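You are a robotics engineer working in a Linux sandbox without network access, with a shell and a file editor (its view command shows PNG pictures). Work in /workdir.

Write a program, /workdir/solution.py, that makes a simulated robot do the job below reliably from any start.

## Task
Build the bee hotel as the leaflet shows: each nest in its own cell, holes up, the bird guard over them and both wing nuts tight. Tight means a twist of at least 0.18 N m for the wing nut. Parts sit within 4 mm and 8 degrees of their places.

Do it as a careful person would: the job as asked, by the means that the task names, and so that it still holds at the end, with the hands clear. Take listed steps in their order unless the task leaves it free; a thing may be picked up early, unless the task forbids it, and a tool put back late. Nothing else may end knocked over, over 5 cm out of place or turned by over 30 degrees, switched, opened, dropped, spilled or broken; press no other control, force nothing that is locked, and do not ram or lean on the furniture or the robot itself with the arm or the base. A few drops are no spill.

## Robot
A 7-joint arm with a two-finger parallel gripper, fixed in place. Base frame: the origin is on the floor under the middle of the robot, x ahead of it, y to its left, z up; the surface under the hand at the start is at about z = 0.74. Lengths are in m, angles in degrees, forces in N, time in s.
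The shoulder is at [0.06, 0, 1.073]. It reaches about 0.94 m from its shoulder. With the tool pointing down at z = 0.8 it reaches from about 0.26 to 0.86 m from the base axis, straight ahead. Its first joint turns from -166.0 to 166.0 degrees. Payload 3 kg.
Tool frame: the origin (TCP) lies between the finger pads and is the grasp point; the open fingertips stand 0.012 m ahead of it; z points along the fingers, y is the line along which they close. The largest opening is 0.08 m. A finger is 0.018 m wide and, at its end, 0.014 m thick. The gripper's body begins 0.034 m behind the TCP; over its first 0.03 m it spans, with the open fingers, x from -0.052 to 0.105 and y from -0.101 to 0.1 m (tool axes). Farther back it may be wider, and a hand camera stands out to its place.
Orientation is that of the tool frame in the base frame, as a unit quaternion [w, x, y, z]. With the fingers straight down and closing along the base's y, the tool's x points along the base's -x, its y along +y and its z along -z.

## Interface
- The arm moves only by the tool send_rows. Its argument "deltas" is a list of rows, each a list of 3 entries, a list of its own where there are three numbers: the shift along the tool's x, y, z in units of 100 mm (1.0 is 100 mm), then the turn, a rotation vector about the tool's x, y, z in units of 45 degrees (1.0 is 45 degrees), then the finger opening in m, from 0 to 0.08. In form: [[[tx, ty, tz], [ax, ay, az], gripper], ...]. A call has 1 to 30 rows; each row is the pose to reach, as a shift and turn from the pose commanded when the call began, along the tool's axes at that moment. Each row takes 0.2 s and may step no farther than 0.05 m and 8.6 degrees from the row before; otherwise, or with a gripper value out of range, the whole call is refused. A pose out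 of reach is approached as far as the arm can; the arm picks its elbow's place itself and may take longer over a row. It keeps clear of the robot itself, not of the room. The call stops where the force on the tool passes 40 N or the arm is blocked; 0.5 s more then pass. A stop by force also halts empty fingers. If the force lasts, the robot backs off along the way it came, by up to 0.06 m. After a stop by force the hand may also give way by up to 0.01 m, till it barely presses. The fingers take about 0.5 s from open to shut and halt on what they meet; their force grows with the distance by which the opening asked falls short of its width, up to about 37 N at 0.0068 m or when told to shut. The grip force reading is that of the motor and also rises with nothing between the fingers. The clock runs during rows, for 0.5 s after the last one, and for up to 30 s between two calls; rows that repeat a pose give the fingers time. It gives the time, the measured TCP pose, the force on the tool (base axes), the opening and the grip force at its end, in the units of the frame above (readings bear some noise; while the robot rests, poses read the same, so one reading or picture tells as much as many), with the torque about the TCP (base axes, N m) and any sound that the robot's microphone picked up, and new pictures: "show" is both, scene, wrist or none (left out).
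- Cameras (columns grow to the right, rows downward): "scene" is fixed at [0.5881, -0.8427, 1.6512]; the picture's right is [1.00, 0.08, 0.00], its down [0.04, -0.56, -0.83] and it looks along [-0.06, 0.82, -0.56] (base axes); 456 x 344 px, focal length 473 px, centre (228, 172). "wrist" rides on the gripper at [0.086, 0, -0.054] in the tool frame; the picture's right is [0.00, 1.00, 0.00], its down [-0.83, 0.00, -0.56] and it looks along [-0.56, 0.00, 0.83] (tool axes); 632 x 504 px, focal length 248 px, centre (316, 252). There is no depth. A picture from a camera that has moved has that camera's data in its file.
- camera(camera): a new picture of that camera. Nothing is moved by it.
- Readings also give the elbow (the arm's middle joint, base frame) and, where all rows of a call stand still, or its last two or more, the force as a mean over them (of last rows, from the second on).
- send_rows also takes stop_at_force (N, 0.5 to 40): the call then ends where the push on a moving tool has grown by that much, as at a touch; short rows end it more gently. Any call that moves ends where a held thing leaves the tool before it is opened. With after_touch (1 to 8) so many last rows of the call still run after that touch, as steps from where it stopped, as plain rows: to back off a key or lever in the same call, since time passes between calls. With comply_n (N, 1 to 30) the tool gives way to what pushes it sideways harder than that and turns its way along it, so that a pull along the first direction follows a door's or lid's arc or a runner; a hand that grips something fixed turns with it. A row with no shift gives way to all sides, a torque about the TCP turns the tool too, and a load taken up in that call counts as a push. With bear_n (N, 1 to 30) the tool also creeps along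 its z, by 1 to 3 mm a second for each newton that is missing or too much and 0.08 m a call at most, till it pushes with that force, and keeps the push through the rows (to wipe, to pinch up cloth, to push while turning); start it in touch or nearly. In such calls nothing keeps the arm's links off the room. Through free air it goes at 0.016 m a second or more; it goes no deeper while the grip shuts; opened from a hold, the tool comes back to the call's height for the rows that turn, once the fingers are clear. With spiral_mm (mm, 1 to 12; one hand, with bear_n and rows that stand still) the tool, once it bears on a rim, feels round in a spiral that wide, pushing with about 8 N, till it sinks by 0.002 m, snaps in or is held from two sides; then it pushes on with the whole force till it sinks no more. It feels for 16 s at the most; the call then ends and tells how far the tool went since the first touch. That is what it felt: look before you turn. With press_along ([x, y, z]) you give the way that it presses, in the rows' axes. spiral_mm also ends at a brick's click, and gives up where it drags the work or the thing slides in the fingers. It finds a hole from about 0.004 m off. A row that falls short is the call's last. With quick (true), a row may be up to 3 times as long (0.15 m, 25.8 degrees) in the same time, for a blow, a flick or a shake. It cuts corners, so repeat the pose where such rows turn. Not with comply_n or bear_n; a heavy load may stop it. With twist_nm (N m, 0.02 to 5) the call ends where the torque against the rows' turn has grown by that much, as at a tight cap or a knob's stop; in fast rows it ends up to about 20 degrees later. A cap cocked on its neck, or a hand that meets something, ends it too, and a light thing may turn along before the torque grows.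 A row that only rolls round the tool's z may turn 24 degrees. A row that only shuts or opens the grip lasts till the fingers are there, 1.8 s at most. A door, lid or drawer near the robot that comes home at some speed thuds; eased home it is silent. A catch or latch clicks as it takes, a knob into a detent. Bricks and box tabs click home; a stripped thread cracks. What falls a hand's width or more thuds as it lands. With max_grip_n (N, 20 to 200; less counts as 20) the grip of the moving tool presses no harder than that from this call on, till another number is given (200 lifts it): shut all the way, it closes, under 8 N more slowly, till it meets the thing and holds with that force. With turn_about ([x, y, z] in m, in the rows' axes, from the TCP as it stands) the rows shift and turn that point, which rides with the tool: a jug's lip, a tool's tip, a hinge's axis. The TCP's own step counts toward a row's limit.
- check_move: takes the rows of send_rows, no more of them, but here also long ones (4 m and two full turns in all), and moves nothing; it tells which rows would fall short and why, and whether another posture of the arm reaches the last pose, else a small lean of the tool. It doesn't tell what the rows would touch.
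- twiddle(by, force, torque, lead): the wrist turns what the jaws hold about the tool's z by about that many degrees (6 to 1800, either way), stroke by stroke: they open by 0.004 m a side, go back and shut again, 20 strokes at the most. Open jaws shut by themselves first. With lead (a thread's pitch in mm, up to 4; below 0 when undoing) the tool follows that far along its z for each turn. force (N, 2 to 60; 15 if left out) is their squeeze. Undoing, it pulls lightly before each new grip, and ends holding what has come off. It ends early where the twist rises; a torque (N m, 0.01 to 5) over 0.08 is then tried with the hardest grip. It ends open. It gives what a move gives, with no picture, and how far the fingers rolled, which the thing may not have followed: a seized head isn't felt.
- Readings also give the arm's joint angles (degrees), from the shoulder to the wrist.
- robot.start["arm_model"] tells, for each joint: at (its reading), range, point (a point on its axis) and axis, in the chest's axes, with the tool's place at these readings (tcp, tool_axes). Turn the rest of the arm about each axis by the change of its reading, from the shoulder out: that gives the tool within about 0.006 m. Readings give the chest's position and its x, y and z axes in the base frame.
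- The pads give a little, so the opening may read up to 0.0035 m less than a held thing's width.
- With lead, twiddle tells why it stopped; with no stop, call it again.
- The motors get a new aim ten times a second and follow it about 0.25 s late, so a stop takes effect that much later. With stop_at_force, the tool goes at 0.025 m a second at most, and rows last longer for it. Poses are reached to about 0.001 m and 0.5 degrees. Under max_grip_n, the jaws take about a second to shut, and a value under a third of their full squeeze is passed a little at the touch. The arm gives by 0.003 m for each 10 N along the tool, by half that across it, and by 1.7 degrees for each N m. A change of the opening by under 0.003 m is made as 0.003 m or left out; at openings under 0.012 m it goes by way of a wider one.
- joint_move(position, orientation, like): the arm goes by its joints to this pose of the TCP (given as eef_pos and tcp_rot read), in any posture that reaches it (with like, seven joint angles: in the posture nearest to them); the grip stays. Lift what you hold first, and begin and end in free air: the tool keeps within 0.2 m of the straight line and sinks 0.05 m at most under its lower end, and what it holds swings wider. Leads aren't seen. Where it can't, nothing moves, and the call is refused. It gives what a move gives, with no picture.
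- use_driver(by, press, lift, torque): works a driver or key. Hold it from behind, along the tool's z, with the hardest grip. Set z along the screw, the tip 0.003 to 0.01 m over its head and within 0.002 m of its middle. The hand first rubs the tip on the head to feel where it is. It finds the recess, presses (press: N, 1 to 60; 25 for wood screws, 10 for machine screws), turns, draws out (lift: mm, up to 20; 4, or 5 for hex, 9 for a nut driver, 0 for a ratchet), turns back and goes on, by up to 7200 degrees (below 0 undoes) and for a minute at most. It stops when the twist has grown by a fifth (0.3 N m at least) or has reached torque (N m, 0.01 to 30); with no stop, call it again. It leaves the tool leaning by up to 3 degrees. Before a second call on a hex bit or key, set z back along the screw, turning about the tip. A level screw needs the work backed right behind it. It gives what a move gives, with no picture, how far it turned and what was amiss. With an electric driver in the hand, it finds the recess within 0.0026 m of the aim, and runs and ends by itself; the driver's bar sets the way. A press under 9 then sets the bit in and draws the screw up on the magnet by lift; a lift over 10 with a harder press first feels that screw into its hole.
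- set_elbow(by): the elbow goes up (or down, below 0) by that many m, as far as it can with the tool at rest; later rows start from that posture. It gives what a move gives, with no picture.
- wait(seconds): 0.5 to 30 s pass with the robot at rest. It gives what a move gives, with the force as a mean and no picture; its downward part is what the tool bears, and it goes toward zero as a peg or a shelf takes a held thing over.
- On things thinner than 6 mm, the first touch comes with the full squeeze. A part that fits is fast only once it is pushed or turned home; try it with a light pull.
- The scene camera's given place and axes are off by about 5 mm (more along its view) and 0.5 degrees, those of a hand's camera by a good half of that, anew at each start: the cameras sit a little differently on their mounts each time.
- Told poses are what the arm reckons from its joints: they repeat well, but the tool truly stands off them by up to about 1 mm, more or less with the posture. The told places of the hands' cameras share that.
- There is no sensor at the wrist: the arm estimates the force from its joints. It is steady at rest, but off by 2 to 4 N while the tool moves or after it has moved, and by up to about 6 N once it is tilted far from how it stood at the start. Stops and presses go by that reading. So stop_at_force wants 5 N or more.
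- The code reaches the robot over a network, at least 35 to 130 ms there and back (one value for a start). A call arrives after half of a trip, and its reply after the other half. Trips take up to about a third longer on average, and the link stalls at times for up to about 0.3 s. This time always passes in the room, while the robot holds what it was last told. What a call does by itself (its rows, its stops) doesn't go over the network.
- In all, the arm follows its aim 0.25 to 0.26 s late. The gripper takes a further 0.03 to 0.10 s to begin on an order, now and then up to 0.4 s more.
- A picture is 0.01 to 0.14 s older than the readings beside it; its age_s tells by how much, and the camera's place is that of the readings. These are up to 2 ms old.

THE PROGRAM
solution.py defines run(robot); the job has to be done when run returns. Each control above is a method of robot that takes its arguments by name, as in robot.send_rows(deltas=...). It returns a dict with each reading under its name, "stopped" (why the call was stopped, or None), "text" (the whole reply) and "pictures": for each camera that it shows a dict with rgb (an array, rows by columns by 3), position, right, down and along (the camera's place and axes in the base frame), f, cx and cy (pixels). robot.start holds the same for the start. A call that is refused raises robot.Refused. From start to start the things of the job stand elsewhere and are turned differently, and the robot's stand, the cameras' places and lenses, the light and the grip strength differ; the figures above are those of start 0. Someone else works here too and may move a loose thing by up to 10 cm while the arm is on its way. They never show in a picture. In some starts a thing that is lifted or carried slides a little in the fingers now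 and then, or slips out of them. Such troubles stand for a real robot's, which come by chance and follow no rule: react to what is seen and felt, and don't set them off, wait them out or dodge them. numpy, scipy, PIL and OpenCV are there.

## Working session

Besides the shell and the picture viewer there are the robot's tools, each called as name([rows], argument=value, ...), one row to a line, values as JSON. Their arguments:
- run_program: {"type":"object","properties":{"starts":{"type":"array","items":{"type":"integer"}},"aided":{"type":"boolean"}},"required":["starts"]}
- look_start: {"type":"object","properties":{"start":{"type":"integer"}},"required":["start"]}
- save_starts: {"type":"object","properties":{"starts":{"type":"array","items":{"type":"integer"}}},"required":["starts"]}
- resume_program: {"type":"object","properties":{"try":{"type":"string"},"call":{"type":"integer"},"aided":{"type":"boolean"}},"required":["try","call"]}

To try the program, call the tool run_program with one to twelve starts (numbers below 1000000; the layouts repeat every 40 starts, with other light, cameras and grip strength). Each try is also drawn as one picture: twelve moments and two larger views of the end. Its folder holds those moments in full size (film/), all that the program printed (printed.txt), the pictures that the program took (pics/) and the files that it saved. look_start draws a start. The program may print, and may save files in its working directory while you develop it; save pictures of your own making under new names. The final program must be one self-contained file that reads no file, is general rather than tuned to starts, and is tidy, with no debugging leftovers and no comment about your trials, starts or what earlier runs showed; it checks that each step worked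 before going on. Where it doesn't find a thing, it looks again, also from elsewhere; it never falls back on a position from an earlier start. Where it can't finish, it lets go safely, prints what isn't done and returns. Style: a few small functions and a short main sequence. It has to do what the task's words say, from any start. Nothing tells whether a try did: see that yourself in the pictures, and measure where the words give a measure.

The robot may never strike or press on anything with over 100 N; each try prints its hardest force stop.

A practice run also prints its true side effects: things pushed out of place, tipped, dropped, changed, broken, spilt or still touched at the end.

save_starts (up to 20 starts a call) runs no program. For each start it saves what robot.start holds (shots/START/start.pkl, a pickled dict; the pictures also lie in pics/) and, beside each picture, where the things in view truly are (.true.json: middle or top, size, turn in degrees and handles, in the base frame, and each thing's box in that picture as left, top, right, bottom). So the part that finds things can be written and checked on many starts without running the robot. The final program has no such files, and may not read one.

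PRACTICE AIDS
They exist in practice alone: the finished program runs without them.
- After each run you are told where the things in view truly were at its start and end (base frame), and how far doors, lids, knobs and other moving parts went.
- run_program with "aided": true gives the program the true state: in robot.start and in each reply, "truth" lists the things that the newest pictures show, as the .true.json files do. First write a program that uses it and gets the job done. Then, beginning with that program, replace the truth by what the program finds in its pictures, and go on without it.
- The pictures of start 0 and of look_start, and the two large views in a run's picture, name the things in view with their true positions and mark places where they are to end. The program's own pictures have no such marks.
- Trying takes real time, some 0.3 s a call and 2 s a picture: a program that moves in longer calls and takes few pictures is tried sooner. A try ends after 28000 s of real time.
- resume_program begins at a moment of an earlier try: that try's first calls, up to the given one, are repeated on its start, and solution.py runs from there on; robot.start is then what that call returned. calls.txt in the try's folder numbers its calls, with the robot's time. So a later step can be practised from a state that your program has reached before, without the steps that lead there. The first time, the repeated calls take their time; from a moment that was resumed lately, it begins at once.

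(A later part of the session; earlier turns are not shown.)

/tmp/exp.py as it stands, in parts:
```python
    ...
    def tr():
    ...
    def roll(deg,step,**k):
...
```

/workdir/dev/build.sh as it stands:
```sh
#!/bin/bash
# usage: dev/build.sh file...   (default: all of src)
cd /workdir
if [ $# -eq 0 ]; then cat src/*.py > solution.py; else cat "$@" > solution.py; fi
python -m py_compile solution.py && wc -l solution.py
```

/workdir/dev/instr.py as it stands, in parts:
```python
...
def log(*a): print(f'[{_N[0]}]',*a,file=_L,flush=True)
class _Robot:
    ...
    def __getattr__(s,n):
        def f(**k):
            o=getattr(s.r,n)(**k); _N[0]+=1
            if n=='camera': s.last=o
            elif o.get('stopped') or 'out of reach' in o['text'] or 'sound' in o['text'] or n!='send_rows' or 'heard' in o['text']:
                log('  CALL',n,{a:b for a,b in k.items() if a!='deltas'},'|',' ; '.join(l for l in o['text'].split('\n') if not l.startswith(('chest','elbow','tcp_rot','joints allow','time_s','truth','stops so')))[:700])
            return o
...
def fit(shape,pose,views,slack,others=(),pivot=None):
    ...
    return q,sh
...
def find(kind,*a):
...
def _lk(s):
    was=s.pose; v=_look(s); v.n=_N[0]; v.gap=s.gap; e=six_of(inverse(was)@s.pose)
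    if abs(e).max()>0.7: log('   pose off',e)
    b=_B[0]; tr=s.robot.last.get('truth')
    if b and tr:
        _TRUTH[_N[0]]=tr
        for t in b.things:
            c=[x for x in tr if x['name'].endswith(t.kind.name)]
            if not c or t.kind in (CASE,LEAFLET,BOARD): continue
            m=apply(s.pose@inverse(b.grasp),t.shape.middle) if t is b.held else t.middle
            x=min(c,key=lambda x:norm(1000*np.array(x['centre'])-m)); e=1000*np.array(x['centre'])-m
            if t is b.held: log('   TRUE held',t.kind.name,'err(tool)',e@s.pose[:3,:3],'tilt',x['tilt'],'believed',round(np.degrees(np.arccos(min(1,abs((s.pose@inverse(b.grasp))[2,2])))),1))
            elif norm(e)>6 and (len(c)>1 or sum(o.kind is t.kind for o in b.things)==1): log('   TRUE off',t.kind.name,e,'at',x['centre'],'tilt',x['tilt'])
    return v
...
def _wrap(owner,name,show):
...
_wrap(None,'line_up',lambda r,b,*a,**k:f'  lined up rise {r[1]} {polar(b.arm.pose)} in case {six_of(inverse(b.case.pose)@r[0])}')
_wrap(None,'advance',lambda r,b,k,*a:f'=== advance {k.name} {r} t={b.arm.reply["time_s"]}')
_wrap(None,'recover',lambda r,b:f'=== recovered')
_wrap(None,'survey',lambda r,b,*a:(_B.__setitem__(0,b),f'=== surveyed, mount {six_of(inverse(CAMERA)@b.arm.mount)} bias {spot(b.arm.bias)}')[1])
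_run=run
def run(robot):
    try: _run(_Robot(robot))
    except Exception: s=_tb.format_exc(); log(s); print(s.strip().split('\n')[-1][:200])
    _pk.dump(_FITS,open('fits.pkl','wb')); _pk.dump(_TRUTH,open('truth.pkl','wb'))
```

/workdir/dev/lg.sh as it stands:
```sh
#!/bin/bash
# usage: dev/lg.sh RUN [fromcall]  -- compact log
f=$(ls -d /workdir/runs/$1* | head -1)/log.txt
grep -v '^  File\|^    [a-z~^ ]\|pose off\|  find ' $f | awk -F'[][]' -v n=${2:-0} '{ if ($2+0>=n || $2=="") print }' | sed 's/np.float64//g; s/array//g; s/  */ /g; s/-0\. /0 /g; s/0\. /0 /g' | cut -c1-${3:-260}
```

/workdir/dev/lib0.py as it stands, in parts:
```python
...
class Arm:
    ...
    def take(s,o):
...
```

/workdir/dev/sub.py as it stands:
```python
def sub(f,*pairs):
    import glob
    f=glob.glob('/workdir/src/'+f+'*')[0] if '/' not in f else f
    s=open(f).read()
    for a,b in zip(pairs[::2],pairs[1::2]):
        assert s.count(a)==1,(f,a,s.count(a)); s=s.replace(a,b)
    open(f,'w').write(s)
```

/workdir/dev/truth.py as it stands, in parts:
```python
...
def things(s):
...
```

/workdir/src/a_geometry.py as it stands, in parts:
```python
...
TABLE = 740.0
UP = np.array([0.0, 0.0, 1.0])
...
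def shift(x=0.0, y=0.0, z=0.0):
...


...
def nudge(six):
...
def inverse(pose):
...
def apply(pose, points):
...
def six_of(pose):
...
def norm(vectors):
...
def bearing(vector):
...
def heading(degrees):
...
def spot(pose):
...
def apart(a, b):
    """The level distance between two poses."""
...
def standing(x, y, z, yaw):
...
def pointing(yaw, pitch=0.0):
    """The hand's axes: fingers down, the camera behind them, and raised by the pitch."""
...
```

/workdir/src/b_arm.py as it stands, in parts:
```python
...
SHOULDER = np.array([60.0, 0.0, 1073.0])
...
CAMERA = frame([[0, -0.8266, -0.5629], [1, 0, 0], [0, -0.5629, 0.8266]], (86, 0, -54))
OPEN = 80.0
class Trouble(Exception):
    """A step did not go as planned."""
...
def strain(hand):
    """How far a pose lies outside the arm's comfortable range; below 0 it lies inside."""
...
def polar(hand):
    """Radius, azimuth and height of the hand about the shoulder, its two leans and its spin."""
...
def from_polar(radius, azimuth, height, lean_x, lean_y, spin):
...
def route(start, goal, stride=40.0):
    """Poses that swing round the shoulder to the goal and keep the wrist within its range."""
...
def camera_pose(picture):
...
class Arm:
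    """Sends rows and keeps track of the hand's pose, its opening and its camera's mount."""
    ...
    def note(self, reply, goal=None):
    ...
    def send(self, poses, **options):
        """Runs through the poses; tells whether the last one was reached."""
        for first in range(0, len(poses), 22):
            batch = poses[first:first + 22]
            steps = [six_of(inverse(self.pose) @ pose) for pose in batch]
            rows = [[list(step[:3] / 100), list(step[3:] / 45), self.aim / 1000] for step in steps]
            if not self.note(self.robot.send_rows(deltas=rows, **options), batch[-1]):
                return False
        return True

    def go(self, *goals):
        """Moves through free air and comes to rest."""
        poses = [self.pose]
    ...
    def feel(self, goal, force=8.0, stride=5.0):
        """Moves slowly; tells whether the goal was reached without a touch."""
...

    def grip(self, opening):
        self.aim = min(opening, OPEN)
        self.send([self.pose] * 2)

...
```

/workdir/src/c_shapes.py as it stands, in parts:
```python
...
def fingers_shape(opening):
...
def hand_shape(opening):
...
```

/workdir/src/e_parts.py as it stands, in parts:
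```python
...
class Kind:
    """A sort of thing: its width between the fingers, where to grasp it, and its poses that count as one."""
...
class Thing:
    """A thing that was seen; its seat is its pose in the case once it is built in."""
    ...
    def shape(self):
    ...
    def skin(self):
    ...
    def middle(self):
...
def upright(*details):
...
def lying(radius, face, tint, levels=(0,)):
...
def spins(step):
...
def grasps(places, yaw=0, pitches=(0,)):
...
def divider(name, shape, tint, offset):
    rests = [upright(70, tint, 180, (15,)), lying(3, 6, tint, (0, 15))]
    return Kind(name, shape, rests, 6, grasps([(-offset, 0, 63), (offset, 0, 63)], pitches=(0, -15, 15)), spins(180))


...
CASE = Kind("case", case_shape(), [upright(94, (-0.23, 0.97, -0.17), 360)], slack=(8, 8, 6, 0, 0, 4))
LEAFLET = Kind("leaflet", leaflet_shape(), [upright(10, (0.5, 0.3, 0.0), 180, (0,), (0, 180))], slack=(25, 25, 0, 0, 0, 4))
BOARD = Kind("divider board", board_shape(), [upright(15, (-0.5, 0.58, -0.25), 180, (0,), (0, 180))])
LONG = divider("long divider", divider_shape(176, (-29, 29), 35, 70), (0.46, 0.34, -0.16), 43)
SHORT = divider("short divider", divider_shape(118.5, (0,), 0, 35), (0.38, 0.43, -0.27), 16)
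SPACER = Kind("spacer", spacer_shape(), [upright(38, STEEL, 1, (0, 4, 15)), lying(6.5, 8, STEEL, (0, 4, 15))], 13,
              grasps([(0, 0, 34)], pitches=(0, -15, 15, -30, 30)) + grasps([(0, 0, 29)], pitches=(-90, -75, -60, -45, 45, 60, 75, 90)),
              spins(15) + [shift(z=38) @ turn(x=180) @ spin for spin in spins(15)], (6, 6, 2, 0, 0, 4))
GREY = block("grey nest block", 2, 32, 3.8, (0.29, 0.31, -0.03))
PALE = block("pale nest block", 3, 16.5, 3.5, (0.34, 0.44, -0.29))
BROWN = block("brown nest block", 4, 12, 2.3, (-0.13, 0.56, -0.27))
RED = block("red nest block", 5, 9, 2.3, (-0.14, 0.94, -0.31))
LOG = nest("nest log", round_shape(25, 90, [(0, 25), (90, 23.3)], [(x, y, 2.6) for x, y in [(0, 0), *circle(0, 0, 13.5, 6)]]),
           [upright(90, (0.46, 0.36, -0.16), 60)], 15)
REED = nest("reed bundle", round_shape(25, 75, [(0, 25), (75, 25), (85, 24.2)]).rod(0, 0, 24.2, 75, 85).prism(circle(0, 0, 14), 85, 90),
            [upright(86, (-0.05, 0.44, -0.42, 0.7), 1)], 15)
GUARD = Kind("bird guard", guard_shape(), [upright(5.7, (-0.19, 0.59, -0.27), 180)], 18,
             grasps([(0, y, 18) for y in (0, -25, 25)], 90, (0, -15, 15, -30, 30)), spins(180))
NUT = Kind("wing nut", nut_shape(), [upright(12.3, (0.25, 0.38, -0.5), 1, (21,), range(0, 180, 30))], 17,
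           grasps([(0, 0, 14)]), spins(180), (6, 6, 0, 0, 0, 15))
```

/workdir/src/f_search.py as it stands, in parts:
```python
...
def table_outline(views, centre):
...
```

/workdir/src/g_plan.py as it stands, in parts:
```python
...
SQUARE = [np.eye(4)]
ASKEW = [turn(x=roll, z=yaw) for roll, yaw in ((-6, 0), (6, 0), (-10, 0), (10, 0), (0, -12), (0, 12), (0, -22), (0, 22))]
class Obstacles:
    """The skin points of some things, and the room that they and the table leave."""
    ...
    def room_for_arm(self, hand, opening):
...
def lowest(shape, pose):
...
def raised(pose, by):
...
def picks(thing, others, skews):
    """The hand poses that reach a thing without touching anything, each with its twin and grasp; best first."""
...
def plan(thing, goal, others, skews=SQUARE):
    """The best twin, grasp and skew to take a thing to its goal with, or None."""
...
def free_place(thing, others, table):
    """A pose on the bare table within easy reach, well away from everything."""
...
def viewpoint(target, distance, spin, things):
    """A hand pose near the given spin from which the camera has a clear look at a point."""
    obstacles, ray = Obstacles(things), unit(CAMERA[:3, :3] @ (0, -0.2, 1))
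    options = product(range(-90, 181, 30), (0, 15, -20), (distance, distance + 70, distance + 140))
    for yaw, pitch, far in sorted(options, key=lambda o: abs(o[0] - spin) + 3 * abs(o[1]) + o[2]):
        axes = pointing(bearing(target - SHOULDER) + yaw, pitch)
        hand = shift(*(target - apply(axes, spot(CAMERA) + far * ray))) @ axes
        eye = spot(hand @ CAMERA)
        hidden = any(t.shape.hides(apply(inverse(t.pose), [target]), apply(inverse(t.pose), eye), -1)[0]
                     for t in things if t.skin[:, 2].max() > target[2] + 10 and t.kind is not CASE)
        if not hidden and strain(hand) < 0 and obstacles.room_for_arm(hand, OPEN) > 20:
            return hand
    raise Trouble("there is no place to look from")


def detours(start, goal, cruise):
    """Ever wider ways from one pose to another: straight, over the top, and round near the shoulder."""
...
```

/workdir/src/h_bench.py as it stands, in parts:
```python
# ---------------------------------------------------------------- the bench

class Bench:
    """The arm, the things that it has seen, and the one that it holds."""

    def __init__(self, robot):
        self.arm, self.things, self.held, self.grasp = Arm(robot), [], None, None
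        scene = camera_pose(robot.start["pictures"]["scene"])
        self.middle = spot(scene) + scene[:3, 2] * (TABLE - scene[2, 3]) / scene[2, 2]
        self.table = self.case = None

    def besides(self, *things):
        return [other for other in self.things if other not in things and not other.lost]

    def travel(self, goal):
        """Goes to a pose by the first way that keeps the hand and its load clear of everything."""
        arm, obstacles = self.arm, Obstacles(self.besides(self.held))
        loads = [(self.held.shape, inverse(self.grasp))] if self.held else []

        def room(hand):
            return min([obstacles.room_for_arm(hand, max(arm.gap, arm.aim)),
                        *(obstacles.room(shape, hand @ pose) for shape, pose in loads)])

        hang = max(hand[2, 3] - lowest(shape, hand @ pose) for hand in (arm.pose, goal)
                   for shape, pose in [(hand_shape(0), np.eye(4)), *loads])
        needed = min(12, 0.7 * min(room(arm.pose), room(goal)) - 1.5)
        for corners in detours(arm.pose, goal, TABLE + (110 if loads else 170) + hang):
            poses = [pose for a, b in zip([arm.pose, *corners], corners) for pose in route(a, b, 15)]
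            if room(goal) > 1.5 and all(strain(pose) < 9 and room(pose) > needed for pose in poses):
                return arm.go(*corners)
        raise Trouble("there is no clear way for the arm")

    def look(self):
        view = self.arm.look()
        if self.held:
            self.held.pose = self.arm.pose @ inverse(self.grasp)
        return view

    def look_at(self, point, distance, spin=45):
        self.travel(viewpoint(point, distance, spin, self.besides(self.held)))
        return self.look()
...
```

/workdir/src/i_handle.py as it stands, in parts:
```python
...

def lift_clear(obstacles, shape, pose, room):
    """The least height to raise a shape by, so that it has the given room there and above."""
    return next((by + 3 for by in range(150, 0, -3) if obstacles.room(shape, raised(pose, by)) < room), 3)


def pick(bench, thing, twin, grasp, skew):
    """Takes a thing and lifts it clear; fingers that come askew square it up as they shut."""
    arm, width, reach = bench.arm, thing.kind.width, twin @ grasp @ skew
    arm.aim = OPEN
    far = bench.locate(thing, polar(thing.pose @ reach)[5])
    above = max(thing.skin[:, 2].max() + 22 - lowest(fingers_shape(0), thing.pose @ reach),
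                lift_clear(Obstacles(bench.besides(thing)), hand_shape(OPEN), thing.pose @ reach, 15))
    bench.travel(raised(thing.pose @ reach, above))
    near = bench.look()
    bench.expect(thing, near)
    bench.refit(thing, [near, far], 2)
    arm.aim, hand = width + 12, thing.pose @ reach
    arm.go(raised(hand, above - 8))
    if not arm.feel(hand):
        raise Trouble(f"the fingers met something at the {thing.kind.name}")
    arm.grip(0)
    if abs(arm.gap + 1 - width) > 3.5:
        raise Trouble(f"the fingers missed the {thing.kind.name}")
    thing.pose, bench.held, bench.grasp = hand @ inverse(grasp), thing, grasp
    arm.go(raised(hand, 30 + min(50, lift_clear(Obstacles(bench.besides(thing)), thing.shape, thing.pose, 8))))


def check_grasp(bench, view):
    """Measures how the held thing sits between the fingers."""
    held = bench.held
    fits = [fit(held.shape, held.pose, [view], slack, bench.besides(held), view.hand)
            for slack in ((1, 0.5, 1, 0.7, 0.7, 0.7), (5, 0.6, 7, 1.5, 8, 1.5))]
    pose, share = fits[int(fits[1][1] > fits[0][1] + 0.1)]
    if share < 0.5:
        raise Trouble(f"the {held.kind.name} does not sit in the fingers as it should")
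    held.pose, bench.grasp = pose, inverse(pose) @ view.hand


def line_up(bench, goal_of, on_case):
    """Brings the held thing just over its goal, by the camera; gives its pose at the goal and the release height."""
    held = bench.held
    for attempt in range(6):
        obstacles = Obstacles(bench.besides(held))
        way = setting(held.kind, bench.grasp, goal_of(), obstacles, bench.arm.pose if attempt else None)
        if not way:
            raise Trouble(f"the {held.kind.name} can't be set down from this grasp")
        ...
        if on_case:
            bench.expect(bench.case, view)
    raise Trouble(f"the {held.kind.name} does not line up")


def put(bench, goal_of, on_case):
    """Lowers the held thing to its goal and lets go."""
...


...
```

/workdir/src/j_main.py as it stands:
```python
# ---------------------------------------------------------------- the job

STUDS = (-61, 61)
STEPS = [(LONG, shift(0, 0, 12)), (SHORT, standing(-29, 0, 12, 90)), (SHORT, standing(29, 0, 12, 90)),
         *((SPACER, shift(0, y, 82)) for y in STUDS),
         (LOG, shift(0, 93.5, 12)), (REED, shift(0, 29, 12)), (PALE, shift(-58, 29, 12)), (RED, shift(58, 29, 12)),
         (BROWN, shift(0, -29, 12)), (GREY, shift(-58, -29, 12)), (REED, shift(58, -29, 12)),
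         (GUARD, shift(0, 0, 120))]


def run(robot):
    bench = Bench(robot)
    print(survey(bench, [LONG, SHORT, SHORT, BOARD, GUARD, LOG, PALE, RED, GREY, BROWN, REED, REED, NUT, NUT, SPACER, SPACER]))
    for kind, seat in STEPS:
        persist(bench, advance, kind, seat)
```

resume_program(try="020_start6", call=336, aided=true)

```text
start 6: the program ran to its end; ended at 657 s after 77 calls; force stops 0; side effects: none; picture: runs/021_start6/film.png
truly, at the start (base frame, m): bee hotel case middle [0.379, 0.487, 0.814], turned -48.0 degrees; long divider middle [0.497, 0.196, 0.79], turned -45.0 degrees; short divider middle [0.434, 0.171, 0.79], turned -45.0 degrees; spacer middle [0.606, 0.396, 0.759], turned 90.0 degrees; short divider middle [0.393, 0.13, 0.79], turned -45.0 degrees; spacer middle [0.276, 0.314, 0.759], turned -76.0 degrees; pale nest block middle [0.04, 0.667, 0.785], turned 171.0 degrees; reed bundle middle [0.207, 0.366, 0.785], turned 19.0 degrees; red nest block middle [0.038, 0.802, 0.785], turned -133.0 degrees; grey nest block middle [0.226, 0.625, 0.785], turned 15.0 degrees; brown nest block middle [0.112, 0.743, 0.785], turned 32.0 degrees; reed bundle middle [0.164, 0.559, 0.785], turned -160.0 degrees; nest log middle [0.128, 0.441, 0.785], turned -141.0 degrees; bird guard middle [0.601, 0.28, 0.748], turned -50.0 degrees; wing nut middle [0.544, 0.061, 0.772], turned -45.0 degrees; wing nut middle [0.503, 0.02, 0.772], turned -45.0 degrees
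truly, at the end (base frame, m): bee hotel case middle [0.399, 0.453, 0.814], turned -71.0 degrees; long divider middle [0.366, 0.442, 0.788], turned -71.0 degrees; short divider middle [0.376, 0.414, 0.788], turned -161.0 degrees; spacer middle [0.308, 0.421, 0.842], turned -62.0 degrees; pale nest block middle [0.374, 0.506, 0.798], turned 109.0 degrees; reed bundle middle [0.359, 0.377, 0.798], turned -52.0 degrees; red nest block middle [0.413, 0.397, 0.798], turned -161.0 degrees; grey nest block middle [0.319, 0.486, 0.798], turned 19.0 degrees; brown nest block middle [0.339, 0.433, 0.798], turned -71.0 degrees; reed bundle middle [0.394, 0.451, 0.798], turned -95.0 degrees; nest log middle [0.455, 0.473, 0.798], turned 142.0 degrees; bird guard middle [0.365, 0.441, 0.869], turned -72.0 degrees; wing nut middle [0.544, 0.061, 0.772], turned -45.0 degrees; wing nut middle [0.308, 0.422, 0.888], turned -150.0 degrees; leaflet middle [0.555, 0.651, 0.873], turned -51.0 degrees; divider board middle [0.475, 0.13, 0.754], turned -45.0 degrees
```

```bash
cd /workdir; dev/lg.sh 021_start6 0 170 | grep -v 'grip\|TRUE off\|CALL'
```

```text
[0] start 533.2 z 154.4 spin -115.0 F [-0.1, 1.3, 1.2] Tz -0.04 gap 15.7 []
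[4] stroke0 542.6 z 154.0 spin -85.0 F [2.9, 1.7, 2.3] Tz -0.05 gap 15.7 []
[8] stroke1 552.1 z 153.5 spin -85.0 F [3.4, 0.3, 1.6] Tz -0.08 gap 15.7 []
[12] stroke2 560.7 z 152.8 spin -85.0 F [3.5, 1.1, 1.3] Tz -0.05 gap 15.7 []
[16] stroke3 569.8 z 152.0 spin -85.0 F [1.0, -1.8, 1.6] Tz -0.18 gap 15.7 []
[20] stroke4 578.9 z 151.9 spin -85.0 F [0.3, -2.8, 2.4] Tz -0.17 gap 15.7 []
[24] stroke5 587.6 z 151.5 spin -85.0 F [1.6, -1.9, 2.4] Tz -0.19 gap 15.7 []
[28] stroke6 596.7 z 150.8 spin -85.0 F [2.6, -2.8, 2.0] Tz -0.07 gap 15.7 []
[32] stroke7 604.3 z 150.6 spin 13.4 F [0.3, 0.3, 1.2] Tz -0.06 gap 15.4 stopped in row 8: the torque grew by the []
[33] held 605.5 z 150.6 spin 13.4 F [-0.7, 1.0, 1.4] Tz 0.11 gap 15.4 []
[34] open 606.7 z 150.6 spin 13.4 F [-0.8, 0.0, 1.2] Tz -0.14 gap 26.6 []
[34] twist 0.25
[35] truth [('bee hote', [0.378, 0.486, 0.814], -47.0), ('wing nut', [0.308, 0.42, 0.888], -77.0)]
[38] held 611.2 z 150.6 spin 3.4 F [0.3, 0.1, 0.8] Tz 0.25 gap 16.1 []
[39] open 612.4 z 150.6 spin 3.4 F [-0.4, 0.2, 1.4] Tz -0.15 gap 25.9 []
[39] twist 0.4
[40] truth [('bee hote', [0.378, 0.486, 0.814], -47.0), ('wing nut', [0.308, 0.42, 0.888], -82.0)]
[43] held 616.8 z 150.5 spin -6.6 F [-0.9, -2.7, 2.5] Tz 0.53 gap 16.1 []
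[44] open 618.0 z 150.7 spin -6.6 F [-0.4, -0.2, 1.0] Tz 0.01 gap 26.2 []
[44] twist 0.52
[45] truth [('bee hote', [0.378, 0.486, 0.814], -47.0), ('wing nut', [0.308, 0.42, 0.888], -92.0)]
[48] held 622.4 z 150.7 spin -16.6 F [0.4, 2.1, -0.4] Tz 0.59 gap 16.4 []
[49] open 623.4 z 150.7 spin -16.6 F [0.4, 1.0, 1.1] Tz -0.12 gap 26.6 []
[49] twist 0.71
[50] truth [('bee hote', [0.378, 0.486, 0.814], -47.0), ('wing nut', [0.308, 0.42, 0.888], -100.0)]
[53] held 627.8 z 150.8 spin -26.6 F [-3.9, 0.4, 3.0] Tz 0.82 gap 16.8 []
[54] open 629.4 z 150.8 spin -26.6 F [-1.6, 1.0, -0.2] Tz -0.18 gap 26.2 []
[54] twist 1.0
[55] truth [('bee hote', [0.378, 0.486, 0.814], -48.0), ('wing nut', [0.307, 0.421, 0.888], -110.0)]
[60] held 637.5 z 150.6 spin 143.4 F [-3.4, 1.1, 2.0] Tz 0.77 gap 17.5 []
[61] open 639.1 z 150.6 spin 143.4 F [-1.0, 2.0, 1.2] Tz -0.12 gap 25.9 []
[61] twist 0.89
[62] truth [('bee hote', [0.378, 0.485, 0.814], -48.0), ('wing nut', [0.307, 0.42, 0.888], -118.0)]
[65] held 643.5 z 150.6 spin 133.4 F [-2.9, 4.9, 1.4] Tz 0.89 gap 19.2 []
[66] open 645.1 z 150.7 spin 133.4 F [-0.4, 0.8, 0.9] Tz -0.07 gap 26.2 []
[66] twist 0.96
[67] truth [('bee hote', [0.38, 0.484, 0.814], -49.0), ('wing nut', [0.307, 0.421, 0.888], -125.0)]
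[70] held 649.5 z 151.0 spin 123.4 F [3.3, 6.0, 2.5] Tz 0.6 gap 16.8 []
[71] open 651.2 z 151.0 spin 123.4 F [-0.6, 1.9, 1.3] Tz -0.01 gap 26.2 []
[71] twist 0.61
[72] truth [('bee hote', [0.394, 0.468, 0.814], -62.0), ('wing nut', [0.309, 0.423, 0.888], -140.0)]
[75] held 655.5 z 151.0 spin 113.4 F [0.5, 6.4, 1.3] Tz 0.7 gap 16.4 []
[76] open 657.2 z 150.9 spin 113.4 F [0.2, 0.4, 2.6] Tz 0.04 gap 26.2 []
[76] twist 0.66
[77] truth [('bee hote', [0.399, 0.453, 0.814], -71.0), ('wing nut', [0.308, 0.422, 0.888], -150.0)]
```

```bash
cd /workdir && grep -n 'TRUE off' runs/017_start6/log.txt | head -2 | cut -c1-120; dev/lg.sh 017_start6 0 100 | grep 'plan \|=== adv' | sed -n 1,30p | tr '\n' '|' | sed 's/\[[0-9. -]* [0-9. -]*\][^|]*//g'; echo; grep -h 'left the tool' runs/0*45*/log.txt | head -1 | cut -c1-600; grep -h 'TRUE off' runs/017_start35/log.txt | head -2
```

```text
93:[82]    TRUE off reed bundle [-55.43   0.3   -0.  ] at [0.15, 0.364, 0.785] tilt 0
99:[88]    TRUE off reed bundle [-55.43   0.3   -0.  ] at [0.15, 0.364, 0.785] tilt 0
[25] plan long divider |[43] === advance long divider True t=85.1 |[43] plan short divider |[61] === advance short divider True t=113.6 |[61] plan short divider |[78] === advance short divider True t=140.7 |[78] plan spacer |[95] === advance spacer True t=165.7 |[95] plan spacer |[112] === advance spacer True t=190.7 |[112] plan nest log |[129] === advance nest log True t=218.8 |[129] plan reed bundle |[149] === advance reed bundle True t=249.9 |[149] plan pale nest block |[166] === advance pale nest block True t=276.1 |[166] plan red nest block |[190] === advance red nest block True t=310.2 |[190] plan brown nest block |[208] === advance brown nest block True t=339.3 |[208] plan grey nest block |[225] === advance grey nest block True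 t=363.7 |[225] plan reed bundle |[235] plan reed bundle |[252] === advance reed bundle True t=408.9 (3.1s)|[252] plan bird guard |[269] === advance bird guard True t=432.8 |
[34]   CALL send_rows {} | time_s: 66.0 ; eef_pos: [0.3992, 0.5467, 0.9738] ; ft_force: [1.1, 0.4, 2.2] ; wrist_torque: [-0.02, 0.14, -0.08] ; opening: 0.0 ; grasp_force: 23.4 ; joint angles: [47.7, 22.4, 11.7, 103.2, -5.4, 55.2, -72.5] ; stopped in row 13: the held thing left the tool; the commanded pose is now the measured one
```

```bash
cd /workdir && python - <<'EOF'
import sys; sys.path.insert(0,'dev')
from sub import sub
sub('b_','''            if not self.note(self.robot.send_rows(deltas=rows, **options), batch[-1]):
                return False
        return True
''','''            if not self.note(self.robot.send_rows(deltas=rows, **options), batch[-1]):
                if "left the tool" in self.reply["text"]:
                    raise Trouble("a part slipped out of the fingers")
                return False
        return True
''','''    def grip(self, opening):''','''    def roll(self, degrees, sink=0.0, stride=12.0, **options):
        """Turns about the fingers' axis; tells whether the whole turn was made."""
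        shares = np.linspace(0, 1, 2 + int(abs(degrees) / stride))
        return self.send([self.pose @ nudge(share * np.array([0, 0, sink, 0, 0, degrees])) for share in (*shares[1:], 1)], **options)

    def twist_at_rest(self):
        self.note(self.robot.wait(seconds=0.6), self.pose)
        return self.reply["wrist_torque"][2]

    def grip(self, opening):''')
sub('e_','grasps([(0, 0, 14)]), spins(180), (6, 6, 0, 0, 0, 15))','grasps([(0, 0, 15.5)]), spins(180), (6, 6, 0, 0, 0, 15))',
'''    return Kind(name, shape, rests, 6,''','''    return Kind(name, shape, rests, 6,''','rests = [upright(70, tint, 180, (15,)), lying(3, 6, tint, (0, 15))]','rests = [upright(70, tint, 180, (0, 15)), lying(3, 6, tint, (0, 15))]')
open('src/h_bench.py','w').write('''# ---------------------------------------------------------------- the bench

class Bench:
    """The arm, the things that it knows of, and the one that it holds."""

    def __init__(self, robot, kinds):
        scene = camera_pose(robot.start["pictures"]["scene"])
        self.middle = spot(scene) + scene[:3, 2] * (TABLE - scene[2, 3]) / scene[2, 2]
        self.things = [Thing(kind, shift(*self.middle), lost=True) for kind in kinds]
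        self.arm, self.case = Arm(robot), self.things[0]
        self.table = self.held = self.grasp = None

    def besides(self, *things):
        return [other for other in self.things if other not in things and not other.lost]

    def travel(self, goal):
        """Goes to a pose by the first way that keeps the hand and its load clear of everything,
        and feels its way once it is lower than the tops of the nests."""
        arm, obstacles = self.arm, Obstacles(self.besides(self.held))
        loads = [(self.held.shape, inverse(self.grasp))] if self.held else []

        def room(hand):
            return min([obstacles.room_for_arm(hand, max(arm.gap, arm.aim)),
                        *(obstacles.room(shape, hand @ pose) for shape, pose in loads)])

        def hang(hand):
            return max(hand[2, 3] - lowest(shape, hand @ pose) for shape, pose in [(hand_shape(0), np.eye(4)), *loads])

        over = raised(goal, max(0, TABLE + 97 + hang(goal) - goal[2, 3]))
        needed = min(12, 0.7 * min(room(arm.pose), room(over)) - 1.5)
        for corners in detours(arm.pose, over, TABLE + (110 if loads else 170) + max(hang(arm.pose), hang(goal))):
            poses = [pose for a, b in zip([arm.pose, *corners], corners) for pose in route(a, b, 15)]
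            if room(goal) > 1.5 and all(strain(pose) < 6 and room(pose) > needed for pose in poses):
                arm.go(*corners)
                if over[2, 3] > goal[2, 3] and not arm.feel(goal):
                    raise Trouble("the hand met something on its way down")
                return
        raise Trouble("there is no clear way for the arm")

    def look(self):
        view = self.arm.look()
        if self.held:
            self.held.pose = self.arm.pose @ inverse(self.grasp)
        return view

    def look_at(self, point, distance, spins):
        """Pictures of a point from several sides, as far as the arm gets there."""
        views = []
        for spin in spins:
            hand = viewpoint(point, distance, spin, self.besides(self.held))
            if hand is not None:
                self.travel(hand)
                views.append(self.look())
        return views

    def sweep(self, radius=570, spin=90):
        """Pictures along an arc high over the table."""
        azimuths, views = bearing(self.middle - SHOULDER) + np.linspace(-56, 52, 8), []
        for azimuth in azimuths if polar(self.arm.pose)[1] < azimuths[4] else azimuths[::-1]:
            axes, eye = pointing(azimuth + spin, 19), SHOULDER + radius * heading(azimuth) + 52 * UP
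            self.travel(shift(*(eye - spot(axes @ CAMERA))) @ axes)
            views.append(self.look())
        return views

    def place(self, thing, pose):
        thing.pose, thing.lost = pose, False
        for part in self.things:
            if part.seat is not None and thing is self.case:
                part.pose = pose @ part.seat

    def refit(self, thing, views, across=5):
        """Brings a thing's pose up to date; tells whether the views show it about where it was."""
        slack = (across, across, 1.5 * (thing.kind in (SPACER, NUT)), 0, 0, across * (2 if thing.kind is NUT else 0.8))
        pose, share = fit(thing.shape, thing.pose, views, slack, self.besides(thing))
        there = share > (0.42 if norm(apply(pose, thing.shape.middle) - thing.middle) < 2 else 0.55)
        if there:
            self.place(thing, pose)
        return there

    def expect(self, thing, views):
        if not self.refit(thing, views):
            thing.lost = True
            raise Trouble(f"the {thing.kind.name} is not where it was")

    def discover(self, things, views, radius=650):
        """Looks in the views for those of the things that are lost, round their last places."""
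        for thing in things:
            found = thing.lost and views and find(thing.kind, views, self.besides(thing), self.table, thing.middle, radius)
            if found:
                self.place(thing, found.pose)

    def review(self, point):
        """Looks anew at the loose things near a point."""
        views = self.look_at(np.r_[point[:2], TABLE + 45], 300, (-45, 45, 135))
        near = [thing for thing in self.things if thing.seat is None and thing is not self.held
                and thing.kind is not LEAFLET and norm(thing.middle[:2] - point[:2]) < 220]
        for thing in near:
            thing.lost = not self.refit(thing, views)
        self.discover(near, views, 200)

    def search(self, thing):
        """Looks for a lost thing, first round its last place and then along arcs over the whole table."""
        if thing.lost:
            self.review(thing.middle)
        for radius, spin in ((570, 90), (480, -60), (680, 150)):
            if thing.lost:
                self.discover([thing, *self.things], self.sweep(radius, spin), 800)
        if thing.lost:
            raise Trouble(f"the {thing.kind.name} is nowhere to be seen")


def calibrate(case, views):
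    level = raised(case.pose, TABLE - case.pose[2, 3])
    case.pose, _ = fit(case.shape, level, views, (8, 8, 0, 0, 0, 3, 3, 3, 4, 0.5, 0.5, 0.5))


def survey(bench):
    """Finds the case and the leaflet, measures the camera's mount on the case, and finds all else."""
    case, leaflet = bench.things[:2]
    views = bench.sweep()
    bench.table = table_outline(views, bench.middle)
    bench.discover([case], views)
    bench.search(case)
    calibrate(case, views)
    bench.discover([leaflet], views)
    bench.search(leaflet)
    rounds = bench.look_at(apply(case.pose, (0, 25, 82)), 270, (150, 60, -30, -90))
    calibrate(case, rounds)
    bench.table = table_outline(views, bench.middle)
    bench.discover(bench.things, views + rounds)
    for thing in bench.things:
        bench.search(thing)
    return True


''')
sub('g_','''    raise Trouble("there is no place to look from")
''','''    return None
''')
s=open('src/i_handle.py').read()
a=s.index('def pick('); b=s.index('def check_grasp')
s=s[:a]+'''def take(bench, thing, twin, grasp, skew):
    """Looks closely at a thing and shuts the fingers on it; fingers that come askew square it up."""
    arm, width, reach = bench.arm, thing.kind.width, twin @ grasp @ skew
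    arm.aim, top = OPEN, thing.skin[:, 2].max()
    far = bench.look_at(np.r_[thing.middle[:2], top], 240 if thing.kind in (GUARD, LONG) else 190, [polar(thing.pose @ reach)[5]])
    bench.expect(thing, far)
    above = max(top + 22 - lowest(fingers_shape(0), thing.pose @ reach),
                lift_clear(Obstacles(bench.besides(thing)), hand_shape(OPEN), thing.pose @ reach, 15))
    bench.travel(raised(thing.pose @ reach, above))
    near = [bench.look()]
    bench.expect(thing, near)
    bench.refit(thing, near + far, 2)
    arm.aim, hand = width + 12, thing.pose @ reach
    arm.go(raised(hand, above - 8))
    if not arm.feel(hand):
        raise Trouble(f"the fingers met something at the {thing.kind.name}")
    arm.grip(0)
    if abs(arm.gap + 1 - width) > 3.5:
        raise Trouble(f"the fingers missed the {thing.kind.name}")
    thing.pose = hand @ inverse(grasp)


def pick(bench, thing, twin, grasp, skew):
    take(bench, thing, twin, grasp, skew)
    bench.held, bench.grasp = thing, grasp
    clear = lift_clear(Obstacles(bench.besides(thing)), thing.shape, thing.pose, 8)
    bench.arm.go(raised(bench.arm.pose, 30 + min(50, clear)))


'''+s[b:]
s=s.replace('bench.expect(bench.case, view)','bench.expect(bench.case, [view])')
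a=s.index('def put(')
s=s[:a]+'''def let_go(bench):
    arm = bench.arm
    arm.grip(arm.gap + 8)
    bench.held = None
    arm.go(raised(arm.pose, 75))


def put(bench, goal_of, on_case):
    """Lowers the held thing to its goal and lets go; where it is blocked, tries a little to each side."""
    arm, held = bench.arm, bench.held
    for aside in ((0, 0), (0, 0), (0, 1), (0, -1), (1, 0), (-1, 0)):
        pose, rise = line_up(bench, lambda: goal_of() @ shift(*aside), on_case)
        start, end = arm.pose, raised(pose @ bench.grasp, rise)
        if arm.feel(end) or arm.pose[2, 3] < end[2, 3] + 4.5:
            held.pose = pose
            return let_go(bench)
        arm.go(start)
    raise Trouble(f"the {held.kind.name} does not go in")


def put_down(bench):
    """Lays the held thing on a free place, however it sits in the fingers."""
    arm, held = bench.arm, bench.held
    place = free_place(held, bench.besides(held), bench.table)
    _, azimuth, _, *attitude = polar(arm.pose)
    hand = from_polar(*polar(place)[:2], TABLE + 230, *attitude)
    bench.travel(shift(*(spot(place) - apply(hand @ inverse(bench.grasp), held.shape.middle))[:2]) @ hand)
    arm.feel(raised(arm.pose, TABLE + 3 - lowest(hand_shape(0), arm.pose)))
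    held.pose, held.lost = arm.pose @ inverse(bench.grasp), True
    let_go(bench)


def confirm(bench, thing):
    """Checks on a fresh picture that a thing is where it was put."""
    pose, share = fit(thing.shape, thing.pose, [bench.look()], (1, 1, 6, 1, 1, 2), bench.besides(thing))
    error = six_of(inverse(thing.pose) @ pose)
    if share < 0.4 or norm(error[:2]) > 3.5 or abs(error[2]) > 5.5:
        thing.lost = True
        raise Trouble(f"the {thing.kind.name} is not where it was put")


def set_aside(bench, thing):
    """Moves a thing to a free place within easy reach; tells whether the hand can get at it."""
    others = bench.besides(thing)
    place = free_place(thing, others, bench.table)
    way = plan(thing, place, others) or plan(thing, place, others, ASKEW)
    if way:
        pick(bench, thing, *way)
        put(bench, lambda: place, False)
    return bool(way)


def make_way(bench, thing):
    """Moves a thing that can't be built in from where it is, or else a nest that is in the hand's way."""
    nests = [other for other in bench.besides(thing) if other.kind.width == 50 and other.seat is None]
    nests.sort(key=lambda other: apart(other.pose, thing.pose))
    return set_aside(bench, thing) or any(
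        picks(thing, bench.besides(thing, *nests[:count + 1]), SQUARE + ASKEW) and set_aside(bench, other)
        for count, other in enumerate(nests[:3]))


def sits_in(thing, goal):
    errors = [six_of(inverse(goal @ twin) @ thing.pose) for twin in thing.kind.twins]
    return any(norm(error[:2]) < 3 and abs(error[2]) < 4 and norm(error[3:]) < 9 for error in errors)


def build_in(bench, kind, seat):
    """Makes one move toward having a thing of the kind in the seat; tells whether it is there."""
    loose = [thing for thing in bench.things if thing.kind is kind and thing.seat is None]
    for thing in [bench.case, *loose]:
        bench.search(thing)
    done = next((thing for thing in loose if sits_in(thing, bench.case.pose @ seat)), None)
    for thing in loose:
        way = not done and not bench.held and plan(thing, bench.case.pose @ seat, bench.besides(thing))
        if way:
            pick(bench, thing, *way)
    if bench.held:
        done = bench.held
        put(bench, lambda: bench.case.pose @ seat, True)
        confirm(bench, done)
    if done:
        done.seat = inverse(bench.case.pose) @ done.pose
    elif not any(make_way(bench, thing) for thing in loose):
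        raise Trouble(f"the hand can't get at the {kind.name}")
    return bool(done)


def tighten(bench, seat):
    """Turns the nut on a stud down by half turns until the twist that it bears is measured to be tight.
    The twist is the change of the torque as the fingers let go, which the joints' friction doesn't enter."""
    arm, twist, grasp = bench.arm, 0.0, NUT.grasps[0]
    nut = min((thing for thing in bench.things if thing.kind is NUT), key=lambda nut: apart(nut.pose, bench.case.pose @ seat))
    twin = min(NUT.twins, key=lambda twin: abs(polar(nut.pose @ twin @ grasp)[5] - 85))
    take(bench, nut, twin, grasp, np.eye(4))
    for stroke in range(30):
        snug, left = twist > TIGHT / 2, polar(arm.pose)[5] + 85
        degrees = min(left, 6) if snug else left
        if not arm.roll(degrees, degrees / 360 * THREAD + (stroke == 0), twist_nm=0.35 + snug) or snug:
            held = arm.twist_at_rest()
            arm.grip(26)
            twist = held - arm.twist_at_rest()
        nut.pose = arm.pose @ inverse(grasp)
        if twist > TIGHT or nut.pose[2, 3] < TABLE + NUT_DOWN - 3:
            break
        if polar(arm.pose)[5] < -30:
            arm.grip(50)
            arm.roll(-180, stride=23)
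        arm.grip(0)
    let_go(bench)
    if twist < TIGHT or nut.pose[2, 3] > TABLE + NUT_DOWN + 4:
        raise Trouble("a wing nut is not tight")
    nut.seat = inverse(bench.case.pose) @ nut.pose
    return True


def recover(bench):
    """Gets the hand clear after a trouble, frees it, and looks anew at the things round it."""
    arm, held = bench.arm, bench.held
    if held and arm.gap < held.kind.width - 4:
        held.pose, held.lost, bench.held = arm.pose @ inverse(bench.grasp), True, None
    if not bench.held:
        arm.grip(arm.gap + 8)
    place = spot(arm.pose)
    arm.send(route(arm.pose, raised(arm.pose, np.clip(TABLE + 200 - place[2], 0, 130)), 20))
    if bench.held and not bench.case.lost:
        put_down(bench)
    if not bench.held and bench.table is not None:
        arm.aim = OPEN
        bench.review(place)


def persist(bench, step, *details):
    """Repeats a step until it tells that it is done, and recovers from its troubles."""
    trouble = None
    for _ in range(10):
        try:
            if trouble:
                recover(bench)
            trouble = None
            if step(bench, *details):
                return
        except (Trouble, bench.arm.robot.Refused) as error:
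            trouble = error
    raise Trouble(trouble or "the parts are in each other's way")


'''
s=s.replace('''def lift_clear''','''TIGHT, THREAD, NUT_DOWN = 0.3, 1.0, 136.5


def lift_clear''',1)
open('src/i_handle.py','w').write(s)
open('src/j_main.py','w').write('''# ---------------------------------------------------------------- the job

STUDS = (-61, 61)
STEPS = [(LONG, shift(0, 0, 12.5)), (SHORT, standing(-29, 0, 12.5, 90)), (SHORT, standing(29, 0, 12.5, 90)),
         *((SPACER, shift(0, y, 82.5)) for y in STUDS),
         (LOG, shift(0, 93.5, 12.5)), (REED, shift(0, 29, 12.5)), (PALE, shift(-58, 29, 12.5)), (RED, shift(58, 29, 12.5)),
         (BROWN, shift(0, -29, 12.5)), (GREY, shift(-58, -29, 12.5)), (REED, shift(58, -29, 12.5)),
         (GUARD, shift(0, 0, 120.5)), *((NUT, shift(0, y, 142)) for y in STUDS)]
KINDS = [CASE, LEAFLET, LONG, SHORT, SHORT, BOARD, GUARD, LOG, PALE, RED, GREY, BROWN, REED, REED, NUT, NUT, SPACER, SPACER]


def run(robot):
    bench = Bench(robot, KINDS)
    persist(bench, survey)
    for kind, seat in STEPS:
        persist(bench, build_in, kind, seat)
        if kind is NUT:
            persist(bench, tighten, seat)
    print("done")
''')
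sub('dev/instr.py',"_wrap(None,'advance',lambda r,b,k,*a:f'=== advance {k.name} {r} t={b.arm.reply[\"time_s\"]}')",
"""_wrap(None,'build_in',lambda r,b,k,*a:f'=== build_in {k.name} {r} t={b.arm.reply["time_s"]}')
_wrap(None,'tighten',lambda r,b,*a:f'=== tighten {r} z={b.arm.pose[2,3]-75-15.5-TABLE:.1f} t={b.arm.reply["time_s"]}')
_wrap(Arm,'twist_at_rest',lambda r,s:f'  twist reading {r} gap {s.gap:.1f} z {s.pose[2,3]-15.5-TABLE:.1f}')
_wrap(Bench,'review',lambda r,s,p:f'  reviewed {p} lost {[t.kind.name for t in s.things if t.lost]}')
_wrap(None,'put_down',lambda r,b:'  put down')
_init=Bench.__init__
Bench.__init__=lambda s,*a:(_init(s,*a),_B.__setitem__(0,s))[0]""",
"(_B.__setitem__(0,b),f'=== surveyed, mount {six_of(inverse(CAMERA)@b.arm.mount)} bias {spot(b.arm.bias)}')[1]","f'=== surveyed, mount {six_of(inverse(CAMERA)@b.arm.mount)} bias {spot(b.arm.bias)}'",
"if not c or t.kind in (CASE,LEAFLET,BOARD): continue","if not c or t.kind in (CASE,LEAFLET,BOARD) or (t.lost and _N[0]<30): continue",
"elif o.get('stopped') or 'out of reach' in o['text'] or 'sound' in o['text'] or n!='send_rows' or 'heard' in o['text']:","elif o.get('stopped') or 'out of reach' in o['text'] or 'sound' in o['text'] or 'heard' in o['text']:",
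"if not l.startswith(('chest','elbow','tcp_rot','joints allow','time_s','truth','stops so')))[:700])","if not l.startswith(('chest','elbow','tcp_rot','joints allow','time_s','truth','wrist_t','grasp_f'))).replace('the commanded pose','').replace('joint angles','j')[:330])",
"""    _pk.dump(_FITS,""","""    b=_B[0]; _pk.dump(dict(things=[(t.kind.name,t.pose,t.seat,t.lost) for t in b.things],mount=b.arm.mount,bias=b.arm.bias,table=b.table,middle=b.middle,call=_N[0]),open('state.pkl','wb'))
    _pk.dump(_FITS,""")
EOF
cat > dev/tr.sh <<'EOF'
#!/bin/bash
# usage: dev/tr.sh RUNPREFIX  -- troubles of all starts of a run
for d in /workdir/runs/$1*; do echo "## $(basename $d) $(tail -1 $d/printed.txt | cut -c1-100)"; grep 'TROUBLE in \(build_in\|survey\|tighten\|recover\)\|heard\|feel False\|=== tighten\|twist read\|reviewed\|put down\|passed its limit\|Error' $d/log.txt | sed 's/  */ /g; s/TROUBLE in //; s/CALL.*heard/heard/' | cut -c1-${2:-110} | head -${3:-24} | tr '\n' '|'; echo; done
EOF
chmod +x dev/tr.sh; dev/build.sh src/*.py dev/instr.py
```

```text
1335 solution.py
```

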